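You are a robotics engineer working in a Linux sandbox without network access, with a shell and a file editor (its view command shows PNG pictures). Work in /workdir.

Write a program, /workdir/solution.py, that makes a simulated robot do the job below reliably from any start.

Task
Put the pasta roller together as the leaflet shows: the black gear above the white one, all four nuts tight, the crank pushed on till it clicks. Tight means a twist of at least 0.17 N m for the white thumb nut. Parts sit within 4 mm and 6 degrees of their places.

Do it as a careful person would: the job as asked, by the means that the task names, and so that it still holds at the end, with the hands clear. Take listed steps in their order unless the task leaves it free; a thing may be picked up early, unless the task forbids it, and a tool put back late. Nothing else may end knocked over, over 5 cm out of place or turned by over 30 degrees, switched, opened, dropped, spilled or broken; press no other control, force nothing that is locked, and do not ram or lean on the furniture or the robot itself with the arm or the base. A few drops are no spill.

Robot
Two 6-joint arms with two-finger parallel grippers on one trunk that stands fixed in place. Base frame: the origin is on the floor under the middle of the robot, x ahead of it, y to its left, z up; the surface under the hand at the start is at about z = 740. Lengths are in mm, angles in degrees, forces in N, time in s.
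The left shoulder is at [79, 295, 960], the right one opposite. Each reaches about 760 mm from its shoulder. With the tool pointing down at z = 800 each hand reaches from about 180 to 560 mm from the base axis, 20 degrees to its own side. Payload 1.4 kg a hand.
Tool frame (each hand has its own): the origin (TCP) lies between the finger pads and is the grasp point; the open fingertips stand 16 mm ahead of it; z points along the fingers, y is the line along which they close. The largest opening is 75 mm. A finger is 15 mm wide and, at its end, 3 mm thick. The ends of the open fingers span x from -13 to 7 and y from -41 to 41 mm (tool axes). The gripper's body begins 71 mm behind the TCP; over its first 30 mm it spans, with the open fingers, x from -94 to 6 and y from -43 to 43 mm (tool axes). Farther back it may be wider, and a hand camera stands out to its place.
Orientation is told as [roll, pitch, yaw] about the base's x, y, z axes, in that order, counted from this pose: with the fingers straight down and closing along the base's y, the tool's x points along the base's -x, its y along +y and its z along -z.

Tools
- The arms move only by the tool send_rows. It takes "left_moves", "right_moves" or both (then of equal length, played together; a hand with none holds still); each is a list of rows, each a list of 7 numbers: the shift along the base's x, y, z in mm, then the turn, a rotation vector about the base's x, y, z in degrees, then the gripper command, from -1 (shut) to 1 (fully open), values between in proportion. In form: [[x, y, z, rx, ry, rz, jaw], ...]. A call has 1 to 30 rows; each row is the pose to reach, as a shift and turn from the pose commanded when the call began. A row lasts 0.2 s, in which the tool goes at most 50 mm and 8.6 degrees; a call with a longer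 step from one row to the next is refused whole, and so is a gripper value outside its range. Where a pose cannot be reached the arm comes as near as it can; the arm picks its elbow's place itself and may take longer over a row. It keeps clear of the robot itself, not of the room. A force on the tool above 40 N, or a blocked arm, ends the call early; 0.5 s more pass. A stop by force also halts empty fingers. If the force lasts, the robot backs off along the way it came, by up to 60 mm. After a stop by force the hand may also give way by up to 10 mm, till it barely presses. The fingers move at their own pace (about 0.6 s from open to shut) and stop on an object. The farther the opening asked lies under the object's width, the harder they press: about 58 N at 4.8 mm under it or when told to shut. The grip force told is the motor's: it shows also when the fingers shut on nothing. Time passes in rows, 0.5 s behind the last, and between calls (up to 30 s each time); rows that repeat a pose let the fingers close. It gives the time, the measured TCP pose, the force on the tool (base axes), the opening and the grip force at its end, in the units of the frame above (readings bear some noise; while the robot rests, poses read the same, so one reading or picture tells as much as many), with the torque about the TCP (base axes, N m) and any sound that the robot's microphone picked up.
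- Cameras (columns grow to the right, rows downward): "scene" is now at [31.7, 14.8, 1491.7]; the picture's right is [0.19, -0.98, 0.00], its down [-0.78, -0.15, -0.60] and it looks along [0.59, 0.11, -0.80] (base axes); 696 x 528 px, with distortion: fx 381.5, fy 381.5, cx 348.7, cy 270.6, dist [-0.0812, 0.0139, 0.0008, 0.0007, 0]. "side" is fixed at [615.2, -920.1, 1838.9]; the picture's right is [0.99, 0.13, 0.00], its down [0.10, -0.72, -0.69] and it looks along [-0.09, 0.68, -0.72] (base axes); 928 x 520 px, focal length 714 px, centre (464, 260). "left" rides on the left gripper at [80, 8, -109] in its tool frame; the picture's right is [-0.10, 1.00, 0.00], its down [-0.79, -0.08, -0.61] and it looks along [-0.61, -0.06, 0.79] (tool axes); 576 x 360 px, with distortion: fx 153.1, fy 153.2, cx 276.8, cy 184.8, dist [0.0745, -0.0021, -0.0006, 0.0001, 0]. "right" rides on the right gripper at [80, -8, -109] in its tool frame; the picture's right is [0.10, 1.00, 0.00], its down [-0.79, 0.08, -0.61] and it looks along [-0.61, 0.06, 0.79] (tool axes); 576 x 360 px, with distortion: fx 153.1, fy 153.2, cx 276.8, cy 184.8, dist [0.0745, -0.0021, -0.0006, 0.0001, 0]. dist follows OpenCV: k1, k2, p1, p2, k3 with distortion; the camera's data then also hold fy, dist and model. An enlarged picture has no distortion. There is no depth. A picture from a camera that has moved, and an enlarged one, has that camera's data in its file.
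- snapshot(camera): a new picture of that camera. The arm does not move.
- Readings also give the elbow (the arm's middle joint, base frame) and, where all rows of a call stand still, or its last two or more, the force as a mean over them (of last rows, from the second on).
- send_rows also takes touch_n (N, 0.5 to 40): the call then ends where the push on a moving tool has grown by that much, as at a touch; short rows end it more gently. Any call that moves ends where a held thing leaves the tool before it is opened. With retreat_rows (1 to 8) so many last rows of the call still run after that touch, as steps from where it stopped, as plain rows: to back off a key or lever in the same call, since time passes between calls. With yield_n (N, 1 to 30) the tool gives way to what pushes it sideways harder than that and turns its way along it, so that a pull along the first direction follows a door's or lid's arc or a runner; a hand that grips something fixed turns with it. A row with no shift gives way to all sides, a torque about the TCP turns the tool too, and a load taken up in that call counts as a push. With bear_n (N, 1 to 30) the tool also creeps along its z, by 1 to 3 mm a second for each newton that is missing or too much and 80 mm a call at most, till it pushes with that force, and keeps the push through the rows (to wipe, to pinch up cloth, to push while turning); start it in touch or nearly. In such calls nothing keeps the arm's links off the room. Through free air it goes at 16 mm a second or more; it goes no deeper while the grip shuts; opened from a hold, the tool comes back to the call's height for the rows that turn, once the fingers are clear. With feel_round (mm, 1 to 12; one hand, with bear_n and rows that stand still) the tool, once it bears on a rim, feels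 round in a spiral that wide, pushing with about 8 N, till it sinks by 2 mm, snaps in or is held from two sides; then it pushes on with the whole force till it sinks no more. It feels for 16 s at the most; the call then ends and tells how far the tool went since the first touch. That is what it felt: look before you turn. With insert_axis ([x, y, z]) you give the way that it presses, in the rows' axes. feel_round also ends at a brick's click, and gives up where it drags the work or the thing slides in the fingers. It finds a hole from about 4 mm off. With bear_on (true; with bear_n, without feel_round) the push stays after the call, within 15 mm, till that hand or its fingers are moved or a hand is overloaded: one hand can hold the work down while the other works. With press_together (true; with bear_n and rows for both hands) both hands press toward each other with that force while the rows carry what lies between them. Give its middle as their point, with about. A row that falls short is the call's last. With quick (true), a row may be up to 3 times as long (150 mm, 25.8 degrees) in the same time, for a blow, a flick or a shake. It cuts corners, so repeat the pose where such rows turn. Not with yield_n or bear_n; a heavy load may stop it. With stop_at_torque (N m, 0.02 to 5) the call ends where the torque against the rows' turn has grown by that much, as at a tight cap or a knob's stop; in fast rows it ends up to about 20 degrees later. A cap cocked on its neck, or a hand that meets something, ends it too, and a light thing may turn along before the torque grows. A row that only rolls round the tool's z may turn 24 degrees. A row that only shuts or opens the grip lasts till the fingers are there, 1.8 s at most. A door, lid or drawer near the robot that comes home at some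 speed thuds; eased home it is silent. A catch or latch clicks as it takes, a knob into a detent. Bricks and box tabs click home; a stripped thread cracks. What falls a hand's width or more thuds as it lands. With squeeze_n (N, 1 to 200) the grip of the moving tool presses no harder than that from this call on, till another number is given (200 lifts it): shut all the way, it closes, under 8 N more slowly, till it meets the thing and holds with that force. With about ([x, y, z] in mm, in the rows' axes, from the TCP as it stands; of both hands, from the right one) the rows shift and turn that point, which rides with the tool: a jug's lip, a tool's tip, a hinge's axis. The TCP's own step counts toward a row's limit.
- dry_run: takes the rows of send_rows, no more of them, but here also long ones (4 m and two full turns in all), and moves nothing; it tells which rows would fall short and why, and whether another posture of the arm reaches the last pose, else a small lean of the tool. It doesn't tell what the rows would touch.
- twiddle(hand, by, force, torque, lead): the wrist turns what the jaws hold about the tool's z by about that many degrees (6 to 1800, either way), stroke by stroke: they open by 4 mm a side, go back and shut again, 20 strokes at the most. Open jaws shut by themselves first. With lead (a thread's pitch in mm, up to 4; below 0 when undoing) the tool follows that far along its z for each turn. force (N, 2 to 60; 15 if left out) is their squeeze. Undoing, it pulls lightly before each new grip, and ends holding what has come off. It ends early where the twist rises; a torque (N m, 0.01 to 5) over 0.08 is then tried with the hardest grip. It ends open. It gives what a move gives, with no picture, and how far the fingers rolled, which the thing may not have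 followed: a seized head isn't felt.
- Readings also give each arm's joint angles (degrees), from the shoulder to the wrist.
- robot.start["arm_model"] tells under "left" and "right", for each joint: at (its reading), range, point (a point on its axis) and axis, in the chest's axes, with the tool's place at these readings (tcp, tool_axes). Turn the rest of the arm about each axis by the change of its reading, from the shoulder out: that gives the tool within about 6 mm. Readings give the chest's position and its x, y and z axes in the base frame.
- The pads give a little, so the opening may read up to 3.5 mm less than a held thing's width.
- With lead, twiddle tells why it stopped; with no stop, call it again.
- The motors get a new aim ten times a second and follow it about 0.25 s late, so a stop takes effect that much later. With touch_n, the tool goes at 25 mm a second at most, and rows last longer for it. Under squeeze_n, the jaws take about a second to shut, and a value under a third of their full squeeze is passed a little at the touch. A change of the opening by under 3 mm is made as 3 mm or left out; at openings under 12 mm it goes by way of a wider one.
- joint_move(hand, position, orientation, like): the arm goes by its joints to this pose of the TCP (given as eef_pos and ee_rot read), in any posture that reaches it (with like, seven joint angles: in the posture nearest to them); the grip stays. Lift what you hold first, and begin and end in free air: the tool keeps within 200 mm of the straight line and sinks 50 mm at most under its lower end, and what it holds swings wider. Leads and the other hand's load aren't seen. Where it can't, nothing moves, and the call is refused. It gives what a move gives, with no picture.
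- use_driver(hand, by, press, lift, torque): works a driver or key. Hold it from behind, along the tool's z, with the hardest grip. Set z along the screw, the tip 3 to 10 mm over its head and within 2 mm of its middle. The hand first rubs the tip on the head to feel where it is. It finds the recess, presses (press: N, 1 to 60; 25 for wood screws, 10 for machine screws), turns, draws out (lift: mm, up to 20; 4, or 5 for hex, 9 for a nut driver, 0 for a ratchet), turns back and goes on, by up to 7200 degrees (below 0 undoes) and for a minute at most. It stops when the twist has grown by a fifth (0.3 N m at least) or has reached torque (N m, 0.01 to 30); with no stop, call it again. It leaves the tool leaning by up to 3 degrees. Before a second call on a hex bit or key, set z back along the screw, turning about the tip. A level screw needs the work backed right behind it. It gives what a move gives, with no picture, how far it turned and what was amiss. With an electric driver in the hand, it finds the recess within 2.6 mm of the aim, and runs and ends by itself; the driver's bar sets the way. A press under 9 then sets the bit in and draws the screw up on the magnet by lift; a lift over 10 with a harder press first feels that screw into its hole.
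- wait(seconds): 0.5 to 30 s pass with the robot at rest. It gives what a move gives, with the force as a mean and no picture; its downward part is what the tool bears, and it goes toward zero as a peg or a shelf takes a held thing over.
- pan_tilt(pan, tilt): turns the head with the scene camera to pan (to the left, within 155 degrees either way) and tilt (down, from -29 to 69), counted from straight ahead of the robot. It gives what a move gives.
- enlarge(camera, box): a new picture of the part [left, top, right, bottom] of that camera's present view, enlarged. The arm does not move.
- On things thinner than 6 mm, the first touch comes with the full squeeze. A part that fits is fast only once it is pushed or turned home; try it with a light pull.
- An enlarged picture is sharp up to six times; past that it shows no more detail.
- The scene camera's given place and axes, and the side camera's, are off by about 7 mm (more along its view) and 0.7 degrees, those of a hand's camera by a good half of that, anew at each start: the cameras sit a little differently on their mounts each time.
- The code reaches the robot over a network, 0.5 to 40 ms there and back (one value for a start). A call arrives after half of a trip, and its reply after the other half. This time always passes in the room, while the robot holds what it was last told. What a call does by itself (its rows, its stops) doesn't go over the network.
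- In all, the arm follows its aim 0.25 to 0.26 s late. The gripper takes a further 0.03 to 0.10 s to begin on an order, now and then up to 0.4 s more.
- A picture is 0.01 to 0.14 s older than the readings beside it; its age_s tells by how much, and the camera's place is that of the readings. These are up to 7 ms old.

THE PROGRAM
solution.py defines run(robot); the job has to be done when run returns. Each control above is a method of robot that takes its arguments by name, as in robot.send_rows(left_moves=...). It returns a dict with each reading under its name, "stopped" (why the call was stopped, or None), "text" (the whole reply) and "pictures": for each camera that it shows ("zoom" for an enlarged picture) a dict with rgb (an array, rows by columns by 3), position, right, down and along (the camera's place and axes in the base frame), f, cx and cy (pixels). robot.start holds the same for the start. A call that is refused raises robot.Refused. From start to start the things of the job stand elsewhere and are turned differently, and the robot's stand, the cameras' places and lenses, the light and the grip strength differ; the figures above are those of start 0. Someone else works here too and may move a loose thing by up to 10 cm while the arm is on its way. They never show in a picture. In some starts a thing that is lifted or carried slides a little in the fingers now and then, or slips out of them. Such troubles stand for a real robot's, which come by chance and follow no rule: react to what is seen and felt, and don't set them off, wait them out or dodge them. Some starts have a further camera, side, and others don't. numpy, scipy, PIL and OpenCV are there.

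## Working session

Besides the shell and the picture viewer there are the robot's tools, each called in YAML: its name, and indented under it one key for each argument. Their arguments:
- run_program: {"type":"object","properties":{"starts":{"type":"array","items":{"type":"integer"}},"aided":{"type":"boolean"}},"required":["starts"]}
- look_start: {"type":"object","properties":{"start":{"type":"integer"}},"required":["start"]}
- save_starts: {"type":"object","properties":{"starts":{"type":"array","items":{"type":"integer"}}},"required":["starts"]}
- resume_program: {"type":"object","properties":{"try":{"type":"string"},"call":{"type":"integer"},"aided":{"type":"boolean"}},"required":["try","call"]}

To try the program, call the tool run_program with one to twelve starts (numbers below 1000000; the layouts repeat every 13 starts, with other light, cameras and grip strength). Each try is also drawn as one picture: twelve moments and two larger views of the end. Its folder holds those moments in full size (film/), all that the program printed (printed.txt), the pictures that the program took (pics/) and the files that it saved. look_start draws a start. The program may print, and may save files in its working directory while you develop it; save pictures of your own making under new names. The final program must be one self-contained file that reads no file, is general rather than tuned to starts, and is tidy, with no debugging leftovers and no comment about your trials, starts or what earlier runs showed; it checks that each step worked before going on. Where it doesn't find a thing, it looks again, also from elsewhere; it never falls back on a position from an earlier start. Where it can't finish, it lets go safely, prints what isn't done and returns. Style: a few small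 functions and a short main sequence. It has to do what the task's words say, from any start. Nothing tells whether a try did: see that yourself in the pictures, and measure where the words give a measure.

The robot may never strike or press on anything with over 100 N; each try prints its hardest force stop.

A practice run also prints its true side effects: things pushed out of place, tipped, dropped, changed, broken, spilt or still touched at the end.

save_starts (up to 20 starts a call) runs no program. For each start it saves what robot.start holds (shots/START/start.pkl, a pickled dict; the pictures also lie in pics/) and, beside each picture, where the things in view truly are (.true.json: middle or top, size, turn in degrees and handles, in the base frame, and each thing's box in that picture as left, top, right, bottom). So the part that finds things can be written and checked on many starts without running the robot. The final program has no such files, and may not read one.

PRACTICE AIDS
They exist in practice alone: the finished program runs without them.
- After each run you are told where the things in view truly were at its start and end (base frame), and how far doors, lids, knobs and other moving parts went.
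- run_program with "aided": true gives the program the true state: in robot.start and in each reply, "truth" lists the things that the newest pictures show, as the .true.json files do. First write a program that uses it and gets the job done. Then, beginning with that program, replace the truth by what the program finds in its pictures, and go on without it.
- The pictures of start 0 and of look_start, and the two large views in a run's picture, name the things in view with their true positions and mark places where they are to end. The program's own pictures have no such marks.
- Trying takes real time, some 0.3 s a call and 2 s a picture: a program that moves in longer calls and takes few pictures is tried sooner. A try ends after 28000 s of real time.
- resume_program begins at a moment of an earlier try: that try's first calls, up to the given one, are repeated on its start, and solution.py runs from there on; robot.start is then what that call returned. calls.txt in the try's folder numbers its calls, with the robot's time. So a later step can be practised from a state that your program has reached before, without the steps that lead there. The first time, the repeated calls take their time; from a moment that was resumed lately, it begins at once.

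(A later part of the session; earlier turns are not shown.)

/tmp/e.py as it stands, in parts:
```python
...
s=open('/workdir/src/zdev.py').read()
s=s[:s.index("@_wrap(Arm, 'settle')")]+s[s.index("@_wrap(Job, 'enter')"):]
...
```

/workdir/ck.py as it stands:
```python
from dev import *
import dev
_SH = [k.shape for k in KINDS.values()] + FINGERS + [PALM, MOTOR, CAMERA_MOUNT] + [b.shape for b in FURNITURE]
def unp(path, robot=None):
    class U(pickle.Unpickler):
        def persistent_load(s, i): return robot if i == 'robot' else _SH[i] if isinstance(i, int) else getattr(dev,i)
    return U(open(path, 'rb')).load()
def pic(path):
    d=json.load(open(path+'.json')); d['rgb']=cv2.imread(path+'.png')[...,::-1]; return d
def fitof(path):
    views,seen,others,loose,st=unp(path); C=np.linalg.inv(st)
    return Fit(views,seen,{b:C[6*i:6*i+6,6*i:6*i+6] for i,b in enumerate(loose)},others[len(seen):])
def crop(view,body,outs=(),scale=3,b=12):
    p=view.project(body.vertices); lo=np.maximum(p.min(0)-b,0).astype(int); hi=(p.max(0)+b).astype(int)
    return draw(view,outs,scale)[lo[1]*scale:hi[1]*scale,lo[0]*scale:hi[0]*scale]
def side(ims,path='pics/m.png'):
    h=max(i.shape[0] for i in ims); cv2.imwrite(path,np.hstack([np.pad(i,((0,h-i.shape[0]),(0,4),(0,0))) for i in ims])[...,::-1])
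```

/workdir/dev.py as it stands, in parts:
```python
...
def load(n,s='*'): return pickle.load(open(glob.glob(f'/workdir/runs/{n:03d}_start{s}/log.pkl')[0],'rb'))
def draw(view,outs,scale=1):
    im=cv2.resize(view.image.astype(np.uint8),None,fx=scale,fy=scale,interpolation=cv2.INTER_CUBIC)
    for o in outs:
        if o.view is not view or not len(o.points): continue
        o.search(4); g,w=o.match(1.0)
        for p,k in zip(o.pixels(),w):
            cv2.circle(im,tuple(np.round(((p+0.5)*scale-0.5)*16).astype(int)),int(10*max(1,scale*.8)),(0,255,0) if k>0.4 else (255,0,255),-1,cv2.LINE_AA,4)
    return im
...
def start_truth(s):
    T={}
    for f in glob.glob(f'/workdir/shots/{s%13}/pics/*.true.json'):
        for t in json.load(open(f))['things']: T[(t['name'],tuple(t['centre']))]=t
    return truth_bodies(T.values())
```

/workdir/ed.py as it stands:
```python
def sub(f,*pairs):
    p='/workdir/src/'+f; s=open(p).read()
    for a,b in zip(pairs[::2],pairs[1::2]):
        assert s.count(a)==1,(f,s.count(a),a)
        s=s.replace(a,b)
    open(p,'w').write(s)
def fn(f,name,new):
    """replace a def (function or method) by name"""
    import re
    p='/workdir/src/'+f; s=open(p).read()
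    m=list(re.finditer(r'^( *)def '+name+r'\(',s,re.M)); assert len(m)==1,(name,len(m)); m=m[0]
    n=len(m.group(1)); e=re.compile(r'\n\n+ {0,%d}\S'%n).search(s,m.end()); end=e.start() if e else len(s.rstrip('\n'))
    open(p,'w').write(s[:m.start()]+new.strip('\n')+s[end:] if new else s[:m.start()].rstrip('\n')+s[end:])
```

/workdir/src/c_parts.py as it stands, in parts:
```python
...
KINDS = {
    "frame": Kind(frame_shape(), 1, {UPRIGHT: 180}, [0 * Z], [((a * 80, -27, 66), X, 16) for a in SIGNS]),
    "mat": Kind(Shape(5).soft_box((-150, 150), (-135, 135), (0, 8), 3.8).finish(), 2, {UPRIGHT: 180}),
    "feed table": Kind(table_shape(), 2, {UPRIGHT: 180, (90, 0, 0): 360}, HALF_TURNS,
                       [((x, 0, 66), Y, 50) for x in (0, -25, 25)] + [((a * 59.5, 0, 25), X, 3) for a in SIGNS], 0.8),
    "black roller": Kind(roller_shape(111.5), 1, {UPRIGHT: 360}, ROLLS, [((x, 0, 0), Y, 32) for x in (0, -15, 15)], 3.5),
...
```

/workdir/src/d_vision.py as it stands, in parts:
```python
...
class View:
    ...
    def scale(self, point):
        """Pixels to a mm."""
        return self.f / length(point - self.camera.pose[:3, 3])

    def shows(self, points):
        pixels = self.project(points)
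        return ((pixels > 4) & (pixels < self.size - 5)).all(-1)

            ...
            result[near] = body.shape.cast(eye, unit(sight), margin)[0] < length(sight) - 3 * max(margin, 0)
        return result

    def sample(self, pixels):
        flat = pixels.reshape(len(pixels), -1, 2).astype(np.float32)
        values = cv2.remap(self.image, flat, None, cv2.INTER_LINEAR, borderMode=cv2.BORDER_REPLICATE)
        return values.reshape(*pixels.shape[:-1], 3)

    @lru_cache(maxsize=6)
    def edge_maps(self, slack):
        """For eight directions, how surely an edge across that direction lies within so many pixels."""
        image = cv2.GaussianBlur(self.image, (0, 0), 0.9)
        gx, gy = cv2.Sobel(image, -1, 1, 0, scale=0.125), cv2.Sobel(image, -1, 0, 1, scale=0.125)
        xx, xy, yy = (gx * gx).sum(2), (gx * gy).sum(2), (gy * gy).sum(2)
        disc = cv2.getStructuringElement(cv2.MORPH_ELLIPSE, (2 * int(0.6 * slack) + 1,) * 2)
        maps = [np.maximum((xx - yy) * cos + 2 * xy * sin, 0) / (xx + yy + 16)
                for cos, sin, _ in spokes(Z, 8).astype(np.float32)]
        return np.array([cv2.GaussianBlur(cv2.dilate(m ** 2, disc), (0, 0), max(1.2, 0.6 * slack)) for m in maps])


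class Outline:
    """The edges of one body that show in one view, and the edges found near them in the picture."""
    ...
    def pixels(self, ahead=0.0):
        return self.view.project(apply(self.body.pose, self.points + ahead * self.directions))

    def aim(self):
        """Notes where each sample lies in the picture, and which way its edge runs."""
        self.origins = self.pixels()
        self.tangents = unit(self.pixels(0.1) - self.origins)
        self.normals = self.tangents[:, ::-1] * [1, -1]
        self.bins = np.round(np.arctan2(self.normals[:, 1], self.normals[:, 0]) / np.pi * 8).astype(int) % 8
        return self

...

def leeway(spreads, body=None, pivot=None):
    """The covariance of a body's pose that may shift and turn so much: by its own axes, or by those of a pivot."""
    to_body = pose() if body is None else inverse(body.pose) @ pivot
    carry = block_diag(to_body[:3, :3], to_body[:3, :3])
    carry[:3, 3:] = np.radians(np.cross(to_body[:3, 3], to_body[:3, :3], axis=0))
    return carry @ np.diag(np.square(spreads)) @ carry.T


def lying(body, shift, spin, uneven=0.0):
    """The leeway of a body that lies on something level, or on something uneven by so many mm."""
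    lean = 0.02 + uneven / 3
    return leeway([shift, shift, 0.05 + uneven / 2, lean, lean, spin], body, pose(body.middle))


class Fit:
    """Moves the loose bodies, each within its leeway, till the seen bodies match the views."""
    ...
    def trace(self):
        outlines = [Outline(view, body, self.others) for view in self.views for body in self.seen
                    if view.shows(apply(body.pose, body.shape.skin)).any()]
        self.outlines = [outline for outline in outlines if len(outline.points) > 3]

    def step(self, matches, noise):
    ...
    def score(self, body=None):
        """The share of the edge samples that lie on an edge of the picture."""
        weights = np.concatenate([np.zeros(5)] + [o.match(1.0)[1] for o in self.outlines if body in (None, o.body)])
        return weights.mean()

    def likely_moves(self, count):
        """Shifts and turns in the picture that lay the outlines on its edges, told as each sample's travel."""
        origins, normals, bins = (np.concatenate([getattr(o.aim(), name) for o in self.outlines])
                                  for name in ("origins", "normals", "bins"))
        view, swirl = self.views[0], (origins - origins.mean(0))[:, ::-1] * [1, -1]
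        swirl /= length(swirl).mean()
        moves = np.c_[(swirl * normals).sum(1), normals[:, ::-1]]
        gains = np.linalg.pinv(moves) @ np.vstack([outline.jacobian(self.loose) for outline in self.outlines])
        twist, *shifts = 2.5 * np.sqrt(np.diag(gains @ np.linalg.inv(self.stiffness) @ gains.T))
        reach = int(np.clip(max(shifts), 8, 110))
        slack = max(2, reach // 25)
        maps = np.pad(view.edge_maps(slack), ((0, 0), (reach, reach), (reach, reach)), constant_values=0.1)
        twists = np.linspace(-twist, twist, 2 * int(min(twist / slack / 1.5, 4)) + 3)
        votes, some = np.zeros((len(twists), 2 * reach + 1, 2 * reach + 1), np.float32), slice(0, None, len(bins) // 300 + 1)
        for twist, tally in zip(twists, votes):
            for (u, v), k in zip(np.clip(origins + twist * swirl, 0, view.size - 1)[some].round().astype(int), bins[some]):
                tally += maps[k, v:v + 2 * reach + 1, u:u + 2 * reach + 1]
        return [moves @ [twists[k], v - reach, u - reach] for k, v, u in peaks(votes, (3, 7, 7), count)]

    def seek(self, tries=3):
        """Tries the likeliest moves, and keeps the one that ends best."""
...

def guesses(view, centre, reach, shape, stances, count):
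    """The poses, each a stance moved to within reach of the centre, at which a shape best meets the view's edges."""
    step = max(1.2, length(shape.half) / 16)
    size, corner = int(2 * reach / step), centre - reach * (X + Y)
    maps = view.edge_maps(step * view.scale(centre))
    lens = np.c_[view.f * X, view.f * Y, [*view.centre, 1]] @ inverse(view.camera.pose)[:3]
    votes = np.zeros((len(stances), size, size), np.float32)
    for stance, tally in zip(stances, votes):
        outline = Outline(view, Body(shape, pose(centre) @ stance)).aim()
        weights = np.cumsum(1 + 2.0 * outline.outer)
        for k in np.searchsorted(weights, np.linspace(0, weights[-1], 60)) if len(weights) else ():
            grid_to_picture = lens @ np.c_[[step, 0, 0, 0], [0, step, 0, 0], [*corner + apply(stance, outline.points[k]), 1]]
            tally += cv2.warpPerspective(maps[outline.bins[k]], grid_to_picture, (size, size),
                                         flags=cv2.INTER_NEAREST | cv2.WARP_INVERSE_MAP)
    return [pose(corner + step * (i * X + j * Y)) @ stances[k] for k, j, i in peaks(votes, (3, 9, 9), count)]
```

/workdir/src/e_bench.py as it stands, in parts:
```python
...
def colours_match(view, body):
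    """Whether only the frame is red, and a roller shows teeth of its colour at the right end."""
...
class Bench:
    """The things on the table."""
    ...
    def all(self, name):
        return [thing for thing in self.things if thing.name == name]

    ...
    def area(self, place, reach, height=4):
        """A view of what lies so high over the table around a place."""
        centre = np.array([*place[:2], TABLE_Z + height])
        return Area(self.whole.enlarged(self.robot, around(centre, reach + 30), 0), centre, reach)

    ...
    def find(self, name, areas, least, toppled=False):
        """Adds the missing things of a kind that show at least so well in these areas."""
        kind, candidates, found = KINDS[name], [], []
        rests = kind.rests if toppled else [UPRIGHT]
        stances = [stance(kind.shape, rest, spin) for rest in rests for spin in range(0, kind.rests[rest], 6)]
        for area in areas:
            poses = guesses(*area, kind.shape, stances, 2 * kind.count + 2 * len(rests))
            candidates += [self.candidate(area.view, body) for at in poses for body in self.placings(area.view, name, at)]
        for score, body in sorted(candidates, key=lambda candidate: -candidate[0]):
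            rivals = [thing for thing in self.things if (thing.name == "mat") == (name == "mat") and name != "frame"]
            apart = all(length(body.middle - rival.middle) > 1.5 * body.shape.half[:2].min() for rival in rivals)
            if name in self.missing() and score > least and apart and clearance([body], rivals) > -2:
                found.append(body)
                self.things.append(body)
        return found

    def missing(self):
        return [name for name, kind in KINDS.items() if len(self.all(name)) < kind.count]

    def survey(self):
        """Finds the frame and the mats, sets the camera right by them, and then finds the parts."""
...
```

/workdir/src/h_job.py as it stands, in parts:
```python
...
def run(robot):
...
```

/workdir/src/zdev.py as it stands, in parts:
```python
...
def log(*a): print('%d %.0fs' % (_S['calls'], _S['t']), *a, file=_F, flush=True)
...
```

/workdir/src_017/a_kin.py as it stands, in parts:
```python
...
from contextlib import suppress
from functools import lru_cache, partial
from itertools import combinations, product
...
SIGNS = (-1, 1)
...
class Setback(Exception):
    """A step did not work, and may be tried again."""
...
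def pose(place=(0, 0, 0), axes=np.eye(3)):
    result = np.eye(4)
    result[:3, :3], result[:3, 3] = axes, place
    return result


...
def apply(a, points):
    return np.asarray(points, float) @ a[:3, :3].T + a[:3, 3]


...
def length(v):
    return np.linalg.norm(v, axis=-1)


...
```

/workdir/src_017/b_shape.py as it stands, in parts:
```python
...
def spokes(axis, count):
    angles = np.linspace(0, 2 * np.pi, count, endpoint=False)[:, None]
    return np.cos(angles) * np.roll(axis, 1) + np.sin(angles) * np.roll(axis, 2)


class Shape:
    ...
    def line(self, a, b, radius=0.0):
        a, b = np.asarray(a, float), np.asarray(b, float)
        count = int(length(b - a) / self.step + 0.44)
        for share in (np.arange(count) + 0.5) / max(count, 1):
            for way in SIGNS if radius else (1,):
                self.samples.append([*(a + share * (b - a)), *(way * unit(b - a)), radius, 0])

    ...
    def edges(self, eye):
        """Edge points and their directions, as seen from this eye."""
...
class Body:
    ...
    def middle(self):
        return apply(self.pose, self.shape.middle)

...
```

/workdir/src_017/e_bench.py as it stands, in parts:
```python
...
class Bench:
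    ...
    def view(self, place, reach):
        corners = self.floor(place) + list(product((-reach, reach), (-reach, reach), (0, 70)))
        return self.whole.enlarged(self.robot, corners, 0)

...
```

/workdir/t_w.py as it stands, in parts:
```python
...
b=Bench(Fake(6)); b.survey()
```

```bash
cd /workdir && cat > t_survey.py <<'E'
"""python t_survey.py k n: offline survey on saved pictures of all starts (share k of n)"""
from ck import *
class Fake:
    def __init__(s,d):
        if d.startswith('runs/008'): s.P=[e['pic'] for e in pickle.load(open(d+'/log.pkl','rb')) if e['kind']=='pic']
        else:
            f=sorted(glob.glob(d+'/pics/0[01]?_scene.png'))[-1]; k=int(f.split('/')[-1][:3])
            s.P=[pic(f[:-4])]+[pic(d+'/pics/%03d_zoom'%(k+i)) for i in range(1,5)]
        s.more=-4
    def pan_tilt(s,**k): pass
    def snapshot(s,camera): return {'pictures':{'scene':s.P[0]}}
    def enlarge(s,camera,box):
        W=s.P[0]; s.more+=1
        if s.more>0: raise Setback('more')
        def bx(p): k=W['f']/p['f']; h,w=p['rgb'].shape[:2]; return np.array([-p['cx'],-p['cy'],w-p['cx'],h-p['cy']])*k+[W['cx'],W['cy']]*2
        return {'pictures':{'zoom':min(s.P[1:5],key=lambda p:length(bx(p)-box))}}
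D={}
for d in sorted(glob.glob('runs/008_*')+glob.glob('runs/01[3-9]_*')+glob.glob('runs/0[2-9]?_*')):
    if d.startswith('runs/008') or len(glob.glob(d+'/pics/0[01]?_scene.png'))>1: D[int(d.split('start')[1])]=d
old=Bench.candidate; S={}
def cand(self,view,body,*a):
    r=old(self,view,body,*a); S.setdefault(body.name,[]).append((*r,view)); return r
Bench.candidate=cand
if __name__=='__main__':
  for n in (sorted(D)[int(sys.argv[1])::int(sys.argv[2])] if sys.argv[1]!='s' else map(int,sys.argv[2:])):
    S.clear(); t=time.process_time(); b=Bench(Fake(D[n])); T=start_truth(n)
    with suppress(Setback): b.survey()
    out=[]
    for k,c in S.items():
        F=b.all(k); near=lambda x,f:length(x.middle-f.middle)<25 and ('roller' not in k or x.pose[1,0]<0)
        bad=[s for s,x,v in c if not any(near(x,f) for f in F)]
        rank=max((min([v2 for _,_,v2 in c[:i]].count(v) for i,(s,x,v) in enumerate(c) if length(x.middle-f.middle)<2.5) for f in F),default=-1)
        wrong=any(min(length(f.middle-t.middle) for t in T if t.name==k)>25 for f in F if k not in('mat','crank'))
        out.append('%s %d/%d#%d%s'%(k[:3],100*min([s for s,x,v in c if x in F],default=0),100*max(bad,default=0),rank,' WRONG'*wrong))
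    print(n,'%.0fs'%(time.process_time()-t),*b.missing(),'|',' '.join(out))
E
export OMP_NUM_THREADS=1 OPENBLAS_NUM_THREADS=1; python t_survey.py 0 2 > /tmp/a.txt 2>&1 & python t_survey.py 1 2; wait; cat /tmp/a.txt
```

```text
3 12s white roller | fra 78/39#4 mat 70/52#8 fee 79/66#1 bla 78/0#2 whi 0/39#-1 tra 94/51#0 cra 71/41#0 bri 87/56#2 blo 75/55#3 nut 79/47#3
5 12s | fra 71/38#4 mat 79/55#8 fee 76/58#1 bla 80/40#1 whi 74/42#3 tra 95/47#0 cra 74/29#0 bri 85/56#1 blo 77/40#3 nut 78/42#3
7 12s | fra 69/38#5 mat 74/57#7 fee 71/66#1 bla 74/43#2 whi 65/37#2 tra 92/49#0 cra 69/42#0 bri 81/41#2 blo 70/18#3 nut 76/45#3
9 11s | fra 74/37#4 mat 78/64#8 fee 74/66#1 bla 75/0#2 whi 79/0#2 tra 70/49#0 cra 77/34#0 bri 83/55#1 blo 74/19#3 nut 87/40#3
11 12s | fra 67/34#4 mat 76/67#9 fee 66/65#1 bla 73/0#2 whi 73/36#3 tra 87/46#0 cra 72/27#0 bri 79/46#1 blo 70/56#3 nut 77/38#3
13 12s | fra 80/34#4 mat 77/66#8 fee 75/69#1 bla 79/0#2 whi 72/44#2 tra 93/48#0 cra 76/30#0 bri 85/55#1 blo 76/62#3 nut 81/42#3
15 12s bridge | fra 73/35#4 mat 77/38#9 fee 69/66#3 bla 63/0#2 whi 76/38#0 tra 67/46#0 cra 77/25#0 bri 79/49#4 blo 70/54#3 nut 84/41#3
18 12s bridge | fra 75/39#4 mat 79/63#9 fee 69/67#2 bla 69/0#2 whi 72/41#1 tra 88/46#0 cra 77/29#0 bri 75/49#5 blo 75/50#3 nut 84/42#3
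21 12s bridge | fra 72/35#4 mat 69/69#7 fee 66/66#2 bla 63/0#2 whi 77/39#0 tra 82/46#0 cra 76/42#0 bri 0/47#-1 blo 69/55#3 nut 84/42#3
23 13s | fra 65/37#4 mat 79/62#8 fee 66/54#2 bla 68/0#2 whi 72/31#2 tra 90/44#0 cra 72/26#0 bri 78/36#4 blo 72/50#3 nut 86/40#3
2 12s white roller | fra 76/38#4 mat 78/46#9 fee 79/69#1 bla 81/0#1 whi 0/42#-1 tra 91/53#0 cra 74/48#0 bri 87/55#1 blo 76/23#3 nut 77/39#3
4 12s white roller | fra 78/36#4 mat 76/69#8 fee 72/68#1 bla 79/35#1 whi 0/38#-1 tra 92/55#0 cra 69/54#0 bri 86/56#1 blo 75/60#3 nut 78/47#3
6 11s white roller | fra 77/40#4 mat 72/47#9 fee 79/67#1 bla 79/0#1 whi 0/40#-1 tra 84/51#0 cra 75/37#0 bri 87/55#1 blo 78/29#3 nut 83/44#3
8 12s | fra 78/32#4 mat 73/69#8 fee 72/66#1 bla 73/0#2 whi 77/0#1 tra 93/45#0 cra 74/24#0 bri 82/54#1 blo 76/35#3 nut 82/37#3
10 12s | fra 68/39#4 mat 76/61#8 fee 71/63#2 bla 60/0#2 whi 71/37#0 tra 81/45#0 cra 73/33#0 bri 83/40#2 blo 67/56#8 nut 84/37#3
12 12s | fra 77/37#4 mat 77/60#8 fee 77/62#1 bla 79/0#1 whi 74/41#3 tra 92/47#0 cra 74/27#0 bri 86/48#1 blo 74/60#3 nut 80/37#3
14 12s | fra 63/38#4 mat 79/49#9 fee 69/67#1 bla 78/0#2 whi 73/31#3 tra 87/48#0 cra 73/39#0 bri 84/52#1 blo 75/33#3 nut 79/51#3
17 12s white roller | fra 78/37#4 mat 78/70#8 fee 72/69#1 bla 81/0#1 whi 0/39#-1 tra 93/55#0 cra 72/46#0 bri 86/46#1 blo 76/62#3 nut 75/41#3
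19 13s | fra 66/38#4 mat 72/53#8 fee 78/68#1 bla 79/0#0 whi 71/0#1 tra 82/47#0 cra 75/30#0 bri 84/55#1 blo 75/60#3 nut 79/47#3
22 12s | fra 74/32#4 mat 76/66#8 fee 74/66#1 bla 76/0#2 whi 77/28#2 tra 88/47#0 cra 76/44#0 bri 82/54#1 blo 74/57#3 nut 81/41#3
```

```bash
cd /workdir && grep -h found runs/018_start21/log.txt runs/018_start17/log.txt | head -22; cat > t_w.py <<'E'
from t_survey import *
n=int(sys.argv[1]); b=Bench(Fake(D[n]))
with suppress(Setback): b.survey()
for k in sys.argv[2:]:
    for s,x,v in S[k]:
        if x.middle[1]>200: print(k,'%.2f'%s,x.middle,x.pose[:3,0],x.pose[:3,2],x in b.things)
E
python t_w.py 21 bridge 'feed table'; python t_w.py 17 'white roller'
```

```text
11 10s  found frame [488. 136. 809.   0.   0.  57.  72.]
12 10s  found mat [540. 446. 744.  -0.  -0.   1.  79.] [ 552. -180.  744.   -0.   -0.    1.   70.]
14 10s  found feed table [572. 505. 785.   0.  -0.  91.  73.] [661. 506. 785.   0.  -0.  91.  67.]
14 10s  found black roller [497. 440. 769.  -0.  -0. -89.  63.]
14 10s  found white roller [427. 448. 769.  -0.  -0. -89.  78.]
14 10s  found tray [ 597. -117.  758.   -0.   -0.   91.   83.]
14 10s  found crank [ 621. -248.  759.   -0.    0.  -89.   76.]
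14 10s  found bridge
14 10s  found block [ 439. -213.  765.   -0.   -0.   91.   76.] [ 441. -279.  765.   -0.   -0.   91.   74.] [ 438. -147.  765.   -0.   -0.   91.   72.] [437. -81. 765.  -0.  -0.  91.  70.]
14 10s  found nut [504. -80. 756.   0.   0.   0.  92.] [ 505. -146.  756.   -0.    0.    0.   91.] [ 507. -212.  756.   -0.    0.    0.   89.] [ 508. -278.  756.    0.    0.   -0.   84.]
25 10s  found bridge
144 222s  found feed table [745. 525. 765.  61.  81.  81.  68.]
144 222s  found bridge [574. 369. 753.   0.  -0.   1.  71.] [654. 370. 753.   0.  -0.   1.  68.]
157 237s  found feed table [745. 525. 765.  61.  81.  81.  69.]
170 251s  found feed table [745. 525. 765.  61.  81.  81.  69.]
11 10s  found frame [515. 124. 809.  -0.   0.  69.  78.]
12 10s  found mat [558. 430. 744.  -0.  -0.  -0.  83.] [ 550. -172.  744.    0.    0.  180.   79.]
14 10s  found feed table [593. 489. 785.   0.  -0.  89.  78.] [681. 488. 785.   0.  -0.  89.  73.]
14 10s  found black roller [517. 426. 769.  -0.  -0. -91.  82.]
14 10s  found white roller
14 10s  found tray [ 593. -109.  758.    0.    0.   89.   94.]
14 10s  found crank [ 613. -240.  759.   -0.    0.  -91.   72.]
bridge 0.05 [443.34 429.85 752.94] [ 1. -0. -0.] [ 0. -0.  1.] False
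bridge 0.15 [501.09 425.09 752.95] [ 1.    0.01 -0.  ] [0. 0. 1.] False
bridge 0.20 [429.76 425.09 752.94] [ 1.    0.02 -0.  ] [-0.  0.  1.] False
bridge 0.05 [443.1  491.51 752.94] [ 1.    0.01 -0.  ] [0. 0. 1.] False
bridge 0.14 [428.75 484.56 752.94] [ 1.    0.01 -0.  ] [-0.  0.  1.] False
bridge 0.27 [500.71 456.01 752.94] [ 1.    0.01 -0.  ] [-0.  0.  1.] False
feed table 0.73 [572.35 504.58 785.  ] [-0.02  1.    0.  ] [-0. -0.  1.] True
feed table 0.40 [436.13 438.58 784.99] [-0.01  1.    0.  ] [ 0. -0.  1.] False
feed table 0.67 [660.63 505.84 785.  ] [-0.02  1.    0.  ] [-0. -0.  1.] True
white roller 0.00 [516.68 424.79 769.49] [ 0.01  1.   -0.  ] [0. 0. 1.] False
white roller 0.00 [446.34 425.3  769.48] [ 0.01  1.   -0.  ] [0. 0. 1.] False
white roller 0.00 [516.79 434.83 769.49] [-0.01 -1.    0.  ] [0. 0. 1.] False
white roller 0.00 [446.57 463.42 769.65] [-0.01 -1.   -0.  ] [-0. -0.  1.] False
```

```bash
cd /workdir && python - <<'E'
from ed import *
sub('d_vision.py','''def guesses(view, centre, reach, shape, stances, count):
    """The poses, each a stance moved to within reach of the centre, at which a shape best meets the view's edges."""''',
'''def known_edges(view, things):
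    """For eight directions, where in the view the edges of these things run."""
    marks = np.zeros((8, *view.size[::-1]), np.uint8)
    for outline in outlines(view, things, things):
        ends = (outline.pixels(way * outline.body.shape.step).round().astype(int).tolist() for way in SIGNS)
        for k, a, b in zip(outline.aim().bins, *ends):
            cv2.line(marks[k], a, b, 1, 2)
    return marks | np.roll(marks, 1, axis=0) | np.roll(marks, -1, axis=0)


def guesses(view, centre, reach, known, shape, stances, count):
    """The poses, each a stance moved to within reach of the centre, at which a shape best meets unknown edges."""''',
'''    maps = view.edge_maps(step * view.scale(centre))
''','''    maps = widened(view.edge_maps * (1 - np.float32(0.85) * known), step * view.scale(centre))
''',
'''np.pad(view.edge_maps(slack), ''','''np.pad(widened(view.edge_maps, slack), ''',
'''    @lru_cache(maxsize=6)
''','''    @cached_property
''',
'''        outlines = [Outline(view, body, self.others) for view in self.views for body in self.seen
                    if view.shows(apply(body.pose, body.shape.skin)).any()]
        self.outlines = [outline for outline in outlines if len(outline.points) > 3]
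''','''        self.outlines = [outline for view in self.views for outline in outlines(view, self.seen, self.others)]
''',
'''def leeway(spreads, body=None, pivot=None):''','''def outlines(view, bodies, others):
    found = [Outline(view, body, others) for body in bodies if view.shows(apply(body.pose, body.shape.skin)).any()]
    return [outline for outline in found if len(outline.points) > 3]


def leeway(spreads, body=None, pivot=None):''')
fn('d_vision.py','edge_maps','''
    def edge_maps(self):
        """For eight directions, how surely an edge across that direction lies at each pixel."""
        image = cv2.GaussianBlur(self.image, (0, 0), 0.9)
        gx, gy = cv2.Sobel(image, -1, 1, 0, scale=0.125), cv2.Sobel(image, -1, 0, 1, scale=0.125)
        xx, xy, yy = (gx * gx).sum(2), (gx * gy).sum(2), (gy * gy).sum(2)
        return np.square([np.maximum((xx - yy) * cos + 2 * xy * sin, 0) / (xx + yy + 16)
                          for cos, sin, _ in spokes(Z, 8).astype(np.float32)])


def widened(maps, slack):
    """Edge maps that also take an edge so many pixels away."""
    disc = cv2.getStructuringElement(cv2.MORPH_ELLIPSE, (2 * int(0.6 * slack) + 1,) * 2)
    return np.array([cv2.GaussianBlur(cv2.dilate(edges, disc), (0, 0), max(1.2, 0.6 * slack)) for edges in maps])
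''')
sub('d_vision.py','cv2.line(marks[k], a, b, 1, 2)','cv2.line(marks[k], a, b, 1, 6)')
sub('a_kin.py','from functools import lru_cache, partial','from functools import cached_property, lru_cache, partial')
sub('e_bench.py','''            poses = guesses(*area, kind.shape, stances, 2 * kind.count + 2 * len(rests))
            candidates += [self.candidate(area.view, body) for''','''            known = known_edges(area.view, self.things)
            poses = guesses(*area, known, kind.shape, stances, 2 * kind.count + 2 * len(rests) + 2)
            candidates += [self.candidate(area.view, body, known) for''')
fn('e_bench.py','candidate','''
    def candidate(self, view, body, known):
        """Fits a thing to the view; gives how well it shows by edges of its own, and the thing."""
        fit = Fit([view], [body], {body: self.leeway(body, 4, 2.5)}, self.things).seek(1)
        if not (fit.outlines and colours_match(view, body)):
            return 0, body
        outline, = fit.outlines
        u, v = np.clip(outline.origins, 0, view.size - 1).astype(int).T
        own = np.sum(1 - known[outline.bins, v, u]) / max(len(Outline(view, body).points), 1)
        body.own=own
        return fit.score() * min(1, own / 0.6) * view.shows(body.vertices).mean(), body
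''')
E
sed -i "s/out.append('%s %d\/%d#%d%s'%(k\[:3\],/out.append('%s o%d %d\/%d#%d%s'%(k[:3],100*min([f.own for f in F],default=0),/" t_survey.py
export OMP_NUM_THREADS=1 OPENBLAS_NUM_THREADS=1; python t_survey.py 0 2 > /tmp/a.txt 2>&1 & python t_survey.py 1 2; wait; cat /tmp/a.txt
```

```text
3 14s white roller | fra o99 78/39#6 mat o100 70/61#6 fee o87 79/55#1 bla o100 78/0#2 whi o0 0/36#-1 tra o100 94/51#0 cra o100 71/41#0 bri o75 87/50#2 blo o100 75/39#3 nut o100 79/47#3
5 14s | fra o100 71/40#6 mat o100 79/55#10 fee o100 76/55#1 bla o100 80/49#1 whi o100 74/41#1 tra o100 95/39#0 cra o100 74/23#0 bri o100 85/50#1 blo o100 77/43#3 nut o100 78/44#3
7 14s | fra o99 69/38#7 mat o100 74/65#8 fee o89 71/48#2 bla o100 74/43#2 whi o100 65/37#1 tra o100 92/42#0 cra o100 69/29#0 bri o100 81/53#1 blo o100 70/35#3 nut o100 76/37#3
9 14s | fra o99 74/37#6 mat o100 78/64#10 fee o100 74/52#1 bla o100 75/33#2 whi o100 79/30#1 tra o100 70/42#0 cra o100 77/27#0 bri o100 83/41#1 blo o100 74/40#3 nut o100 87/45#3
11 14s | fra o100 67/34#6 mat o100 76/59#11 fee o100 66/55#1 bla o100 73/30#2 whi o100 73/38#2 tra o100 87/39#0 cra o99 72/24#0 bri o100 79/33#1 blo o100 70/35#3 nut o100 77/41#3
13 14s | fra o99 80/34#6 mat o100 77/73#10 fee o88 75/52#1 bla o100 79/0#2 whi o100 72/31#1 tra o100 93/35#0 cra o100 76/26#0 bri o100 85/49#1 blo o99 76/42#3 nut o100 81/53#3
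15 14s | fra o100 73/35#6 mat o100 77/54#11 fee o88 69/57#3 bla o100 63/34#2 whi o100 76/28#0 tra o100 67/29#0 cra o100 77/23#0 bri o100 74/43#1 blo o100 70/35#3 nut o100 84/42#3
18 15s | fra o100 75/39#6 mat o100 79/63#9 fee o100 69/62#2 bla o100 69/0#2 whi o100 72/41#1 tra o100 88/20#0 cra o100 77/27#0 bri o100 75/51#1 blo o100 75/35#3 nut o100 84/46#3
21 14s | fra o100 72/36#6 mat o100 69/69#9 fee o98 66/61#2 bla o100 63/36#2 whi o100 77/37#0 tra o99 82/22#0 cra o99 76/22#0 bri o100 70/40#1 blo o100 69/37#3 nut o100 84/45#3
23 14s | fra o100 65/38#6 mat o100 79/61#10 fee o95 66/58#2 bla o100 68/0#2 whi o100 72/32#1 tra o100 90/17#0 cra o99 72/25#0 bri o100 78/41#1 blo o100 72/38#3 nut o100 86/43#3
2 14s | fra o100 76/38#6 mat o100 78/54#10 fee o85 79/46#1 bla o100 81/38#1 whi o100 74/32#4 tra o100 91/41#0 cra o100 74/26#0 bri o100 87/51#1 blo o99 76/40#3 nut o100 77/41#3
4 15s | fra o100 78/38#6 mat o100 76/69#10 fee o100 72/48#1 bla o100 79/35#1 whi o100 69/34#3 tra o100 92/44#0 cra o100 69/29#0 bri o100 86/58#1 blo o100 75/34#3 nut o100 78/39#3
6 14s white roller | fra o100 77/40#6 mat o100 72/48#5 fee o98 79/46#1 bla o100 79/40#1 whi o0 0/32#-1 tra o100 84/50#0 cra o100 75/38#0 bri o100 87/47#1 blo o100 78/39#3 nut o100 83/44#3
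8 14s | fra o100 78/33#6 mat o100 73/69#10 fee o100 72/48#1 bla o100 73/43#2 whi o100 77/0#0 tra o100 93/45#0 cra o100 74/26#0 bri o100 82/41#1 blo o100 76/33#3 nut o100 82/42#3
10 14s | fra o100 68/39#6 mat o100 76/58#10 fee o90 71/53#2 bla o100 60/0#2 whi o100 71/25#0 tra o100 81/19#0 cra o100 73/26#0 bri o100 83/53#1 blo o100 67/33#3 nut o100 84/39#3
12 14s | fra o100 77/37#6 mat o100 77/58#10 fee o89 77/48#2 bla o100 79/39#1 whi o100 74/41#1 tra o100 92/50#0 cra o100 74/26#0 bri o100 86/41#1 blo o100 74/37#3 nut o100 80/46#3
14 14s | fra o100 63/38#6 mat o100 79/50#11 fee o96 69/56#1 bla o100 78/0#2 whi o100 73/41#2 tra o100 87/36#0 cra o100 73/26#0 bri o100 84/49#1 blo o100 75/39#3 nut o100 79/41#3
17 14s | fra o100 78/37#6 mat o100 78/70#10 fee o94 72/53#1 bla o100 81/0#1 whi o100 74/39#1 tra o100 93/44#0 cra o100 72/27#0 bri o100 86/51#1 blo o100 76/40#3 nut o100 75/40#3
19 14s | fra o100 66/38#6 mat o100 72/51#6 fee o98 78/55#1 bla o100 79/45#0 whi o100 71/0#0 tra o100 82/39#0 cra o100 75/30#0 bri o100 84/52#1 blo o100 75/43#3 nut o100 79/40#3
22 14s | fra o100 74/33#6 mat o100 76/57#10 fee o98 74/59#1 bla o100 76/36#2 whi o100 77/28#1 tra o100 88/32#0 cra o100 76/28#0 bri o100 82/43#1 blo o100 74/38#3 nut o100 81/38#3
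```

```bash
cd /workdir && python t_w.py 3 'white roller' 'black roller' & python t_w.py 6 'white roller' 'black roller' > /tmp/a.txt; wait; cat /tmp/a.txt; python - <<'E'
from t_survey import *
side([Fake(D[n]).P[k]['rgb'] for n,k in ((3,3),(3,4),(6,2))])
E
```

```text
white roller 0.00 [432.12 394.57 769.18] [ 0.11  0.99 -0.01] [0.   0.01 1.  ] False
white roller 0.00 [408.43 429.12 769.39] [-0.1  -0.99  0.  ] [0. 0. 1.] False
white roller 0.00 [435.77 392.94 769.5 ] [-0.01  1.   -0.  ] [-0.  0.  1.] False
white roller 0.00 [505.64 425.46 769.5 ] [-0.1  -0.99  0.  ] [0. 0. 1.] False
white roller 0.00 [470.13 399.82 769.87] [-0.44  0.9  -0.  ] [-0.  0.  1.] False
white roller 0.28 [465.15 406.02 764.13] [-0.36  0.93 -0.01] [-0.05 -0.01  1.  ] False
white roller 0.00 [501.87 387.69 769.5 ] [ 0.1   0.99 -0.  ] [0. 0. 1.] False
black roller 0.00 [502.78 396.45 769.5 ] [ 0.1   0.99 -0.  ] [0. 0. 1.] False
black roller 0.00 [432.87 403.54 769.5 ] [ 0.1   0.99 -0.  ] [0. 0. 1.] False
black roller 0.79 [502.01 388.89 769.5 ] [-0.1  -0.99  0.  ] [0. 0. 1.] True
black roller 0.00 [458.41 392.8  769.5 ] [0.49 0.87 0.  ] [-0. -0.  1.] False
black roller 0.00 [433.9  413.97 769.5 ] [-0.1  -0.99  0.  ] [0. 0. 1.] False
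black roller 0.00 [465.71 394.93 769.5 ] [-0.27  0.96  0.  ] [ 0. -0.  1.] False
white roller 0.00 [387.04 390.31 759.95] [-0.03  1.   -0.  ] [-0.  0.  1.] False
white roller 0.00 [386.31 390.05 761.45] [-0.04  1.    0.02] [-0.13 -0.02  0.99] False
white roller 0.27 [386.86 390.77 766.83] [ 0.19 -0.98 -0.04] [ 0.01 -0.04  1.  ] False
white roller 0.30 [391.01 396.27 757.83] [ 0.2  -0.98  0.01] [-0.11 -0.01  0.99] False
white roller 0.00 [473.07 385.36 769.49] [0.04 1.   0.  ] [-0. -0.  1.] False
white roller 0.00 [480.18 396.8  769.49] [ 0.03 -1.    0.  ] [-0.  0.  1.] False
white roller 0.00 [473.12 397.4  769.49] [ 0.13 -0.99  0.  ] [-0.  0.  1.] False
white roller 0.00 [507.54 402.91 769.49] [-0.14  0.99 -0.  ] [-0.  0.  1.] False
black roller 0.00 [480.19 395.54 769.49] [-0.03  1.   -0.  ] [-0.  0.  1.] False
black roller 0.80 [480.48 387.86 769.49] [ 0.03 -1.    0.  ] [-0.  0.  1.] True
black roller 0.00 [410.03 393.3  769.49] [-0.03  1.   -0.  ] [-0.  0.  1.] False
black roller 0.00 [410.26 385.9  769.49] [ 0.03 -1.    0.  ] [-0.  0.  1.] False
black roller 0.00 [442.09 388.31 769.49] [ 0.39  0.92 -0.  ] [0. 0. 1.] False
black roller 0.00 [383.89 314.65 768.59] [ 0.  1. -0.] [-0.  0.  1.] False
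black roller 0.00 [388.25 320.37 759.49] [ 0.01  1.   -0.01] [-0.11  0.01  0.99] False
```

View /workdir/pics/m.png

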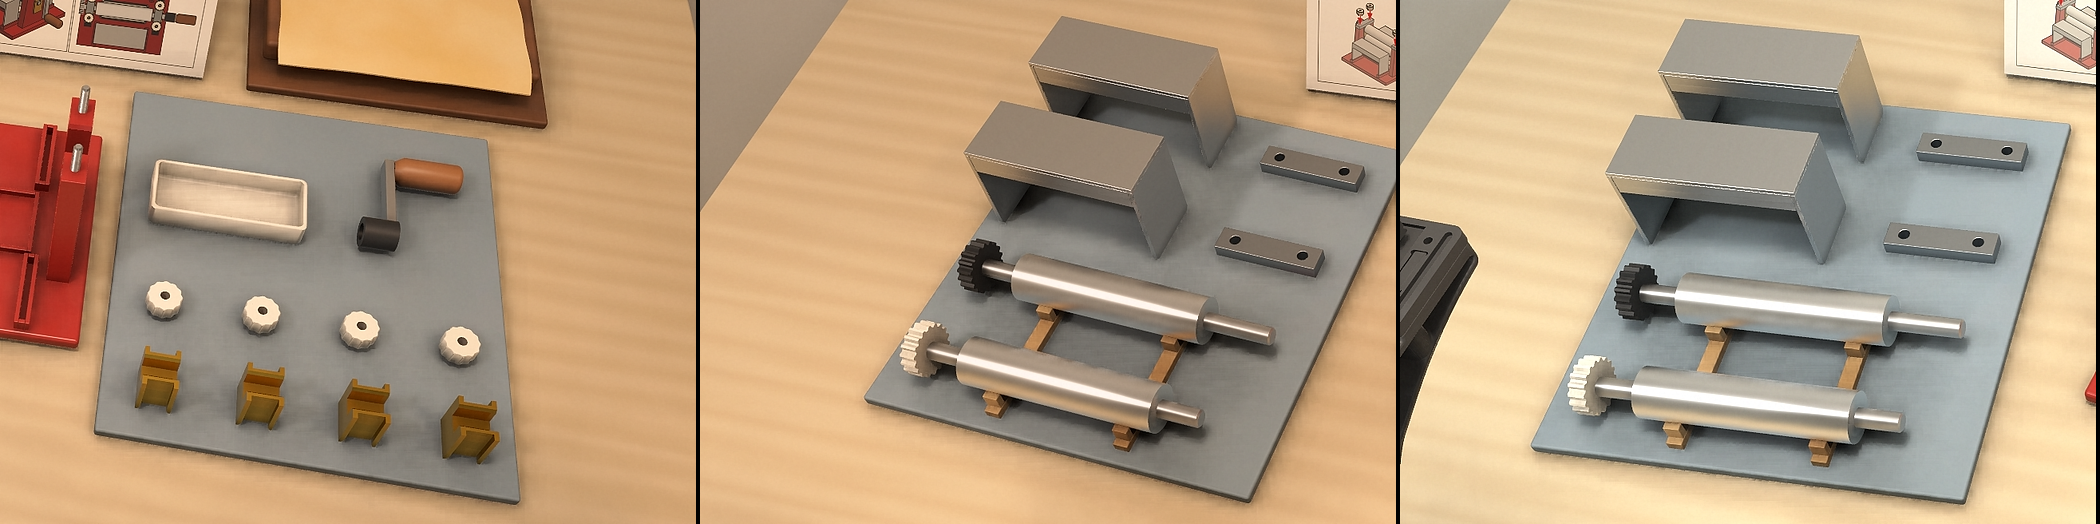

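```bash
cd /workdir && python - <<'E'
from ed import *
sub('d_vision.py','step = max(1.2, length(shape.half) / 16)','step = max(1.2, np.sqrt(np.sort(shape.half)[1:].prod()) / 12)')
E
sed -i "s/out.append('%s o%d %d\/%d#%d%s'%(k\[:3\],100\*min(\[f.own for f in F\],default=0),/out.append('%s %d\/%d#%d%s'%(k[:3],/" t_survey.py
export OMP_NUM_THREADS=1 OPENBLAS_NUM_THREADS=1; python t_survey.py 0 2 > /tmp/a.txt 2>&1 & python t_survey.py 1 2 | cut -c1-150; wait; cut -c1-150 /tmp/a.txt
```

```text
3 15s | fra 78/39#6 mat 77/53#5 fee 76/54#1 bla 79/40#2 whi 72/55#3 tra 94/35#0 cra 71/24#0 bri 87/52#1 blo 75/34#3 nut 79/42#3
5 15s | fra 71/39#6 mat 79/62#9 fee 77/54#1 bla 80/48#0 whi 74/34#8 tra 95/36#0 cra 74/28#0 bri 85/45#1 blo 78/41#3 nut 78/45#3
7 15s | fra 69/38#6 mat 74/65#9 fee 72/50#1 bla 74/38#2 whi 65/50#1 tra 92/42#0 cra 70/24#0 bri 81/40#1 blo 70/35#3 nut 76/37#3
9 15s | fra 74/37#6 mat 78/72#10 fee 74/46#1 bla 75/35#1 whi 79/41#0 tra 70/44#0 cra 77/30#0 bri 83/48#1 blo 74/40#3 nut 86/45#3
11 15s | fra 68/34#6 mat 69/68#11 fee 66/47#1 bla 73/35#2 whi 73/42#1 tra 87/38#0 cra 72/24#0 bri 79/34#1 blo 71/37#3 nut 77/41#3
13 17s crank block nut | fra 80/37#6 mat 71/70#10 fee 75/38#1 bla 79/0#1 whi 72/46#1 tra 63/56#0 WRONG cra 0/46#-1 bri 85/55#1 blo 0/55#-1 nut 0/57#-1
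15 15s | fra 73/35#6 mat 77/54#10 fee 62/57#1 bla 63/36#0 whi 76/51#0 tra 67/20#0 cra 77/23#0 bri 74/50#1 blo 70/32#3 nut 84/41#3
18 16s | fra 75/38#6 mat 79/61#9 fee 69/62#2 bla 69/39#0 whi 72/41#1 tra 88/30#0 cra 77/28#0 bri 75/44#1 blo 76/35#3 nut 84/47#3
21 16s | fra 71/36#6 mat 69/69#9 fee 66/60#2 bla 63/36#2 whi 77/39#1 tra 82/35#0 cra 76/29#0 bri 70/50#1 blo 69/35#3 nut 84/45#3
23 16s | fra 65/37#6 mat 73/62#10 fee 66/58#1 bla 68/43#2 whi 72/37#1 tra 89/30#0 cra 72/28#0 bri 78/57#1 blo 71/35#3 nut 86/43#3
2 15s white roller | fra 76/39#6 mat 78/61#10 fee 76/45#1 bla 81/41#0 whi 0/53#-1 tra 91/50#0 cra 74/49#0 bri 87/50#1 blo 76/40#3 nut 77/45#3
4 15s | fra 78/35#6 mat 70/51#10 fee 73/47#1 bla 79/0#0 whi 69/36#5 tra 92/44#0 cra 70/26#0 bri 86/57#1 blo 75/33#3 nut 78/41#3
6 14s | fra 77/36#6 mat 78/72#7 fee 78/45#1 bla 80/40#0 whi 78/62#2 tra 84/42#0 cra 74/33#0 bri 87/56#1 blo 78/38#3 nut 82/39#3
8 15s | fra 78/33#6 mat 73/68#10 fee 73/49#1 bla 73/44#2 whi 77/38#0 tra 93/44#0 cra 74/25#0 bri 82/45#1 blo 76/33#3 nut 82/49#3
10 15s | fra 68/38#6 mat 76/60#10 fee 72/53#2 bla 60/36#2 whi 71/33#0 tra 81/19#0 cra 73/26#0 bri 83/50#1 blo 67/35#3 nut 84/39#3
12 16s | fra 77/37#6 mat 77/60#10 fee 77/53#1 bla 78/36#0 whi 74/46#1 tra 92/24#0 cra 74/26#0 bri 86/60#1 blo 74/37#3 nut 80/46#3
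14 14s | fra 63/38#6 mat 79/68#10 fee 69/53#1 bla 78/41#1 whi 73/33#1 tra 87/35#0 cra 73/28#0 bri 84/49#1 blo 75/36#3 nut 79/41#3
17 16s | fra 78/38#6 mat 78/70#10 fee 72/48#1 bla 81/49#0 whi 74/51#1 tra 93/43#0 cra 72/21#0 bri 86/42#1 blo 76/43#3 nut 75/40#3
19 16s | fra 66/37#6 mat 72/63#6 fee 77/53#1 bla 80/45#0 whi 71/39#0 tra 83/38#0 cra 74/30#0 bri 84/50#1 blo 75/44#3 nut 78/40#3
22 15s | fra 74/35#6 mat 76/57#10 fee 74/59#1 bla 76/35#2 whi 77/57#1 tra 88/36#0 cra 76/25#0 bri 82/46#1 blo 74/34#3 nut 81/38#3
```

```bash
cd /workdir && sed -i 's/if x.middle\[1\]>200: print/if x.middle[1]>200 or k=="mat": print/' t_w.py && python t_w.py 13 mat & cd /workdir; cat > t_v.py <<'E'
from t_survey import *
n=2; b=Bench(Fake(D[n])); G=[]
og=dev.guesses; op=dev.peaks
def g(*a):
    r=og(*a)
    if a[4] is KINDS['white roller'].shape and a[1][1]>200: G.append((a,dev._v,r))
    return r
def p(v,*a): dev._v=v; return op(v,*a)
dev.guesses=g; dev.peaks=p
with suppress(Setback): b.survey()
(view,centre,reach,known,shape,st,_),v,r=G[0]
print([ (x[:2,3].round(),x[:2,0].round(1)) for x in r]); print(v.max((1,2)).round())
M=widened(view.edge_maps*(1-np.float32(.85)*known),3.4*view.scale(centre))
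T=[t for t in start_truth(n) if t.name=='white roller'][0]; print(T.middle); Fit([view],[T],{T:lying(T,8,2)}).seek(); print(T.pose[:3,3])
g3=lambda m:np.dstack([np.clip(m*255,0,255).astype(np.uint8)]*3)
side([draw(view,[Outline(view,T)]),g3(view.edge_maps.max(0)),g3(M[4])])
E
python t_v.py > /tmp/a.txt; wait; cat /tmp/a.txt | sed 's/array//g'
```

```text
mat 0.71 [ 562.6  -187.77  744.02] [ 1.   -0.03  0.  ] [-0.  0.  1.] False
mat 0.71 [ 562.6  -187.75  744.02] [-1.    0.03 -0.  ] [-0.  0.  1.] False
mat 0.58 [586.11 157.37 744.  ] [1.   0.04 0.  ] [-0.  0.  1.] False
mat 0.30 [645.51 130.57 744.  ] [0.27 0.96 0.  ] [ 0. -0.  1.] False
mat 0.00 [576.81 155.25 744.  ] [-1. -0.  0.] [ 0. -0.  1.] False
mat 0.45 [588.36 128.49 744.  ] [-0.95  0.31 -0.  ] [-0. -0.  1.] False
mat 0.46 [578.46 148.28 744.  ] [0.3  0.95 0.  ] [-0. -0.  1.] False
mat 0.72 [663.4   80.66 744.  ] [ 1.   -0.02 -0.  ] [ 0. -0.  1.] True
mat 0.62 [583.58  83.43 744.  ] [ 1.   -0.03  0.  ] [-0. -0.  1.] False
mat 0.00 [603.99 142.57 744.  ] [-0.04  1.    0.  ] [-0. -0.  1.] False
mat 0.82 [557.65 425.55 744.  ] [1.   0.04 0.  ] [-0.  0.  1.] True
mat 0.66 [537.53 436.13 744.  ] [-0.04  1.    0.  ] [-0. -0.  1.] False
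mat 0.65 [642.06 445.11 744.  ] [-0.04  1.   -0.  ] [0. 0. 1.] False
mat 0.81 [553.21 422.07 744.  ] [-1.   -0.04 -0.  ] [-0. -0.  1.] False
[(([442., 424.]), ([-0.1,  1. ])), (([407., 448.]), ([-0.2, -1. ])), (([437., 448.]), ([-0.3, -1. ])), (([416., 424.]), ([ 0.2, -1. ])), (([464., 447.]), ([-0.4,  0.9])), (([407., 444.]), ([-0.2,  1. ]))]
[23. 18. 14. 14. 13. 13. 15. 14. 16. 18. 17. 30. 33. 34. 34. 34. 39. 35. 33. 35. 16. 16. 17. 21. 17. 13. 12. 16. 17. 21. 31. 19. 15. 16. 14. 15. 15. 14. 17. 18. 15. 32.
 36. 37. 37. 35. 35. 35. 35. 33. 17. 17. 17. 16. 17. 16. 16. 19. 17. 23.]
[425.  419.1 770. ]
[426.59 417.86 770.  ]
```

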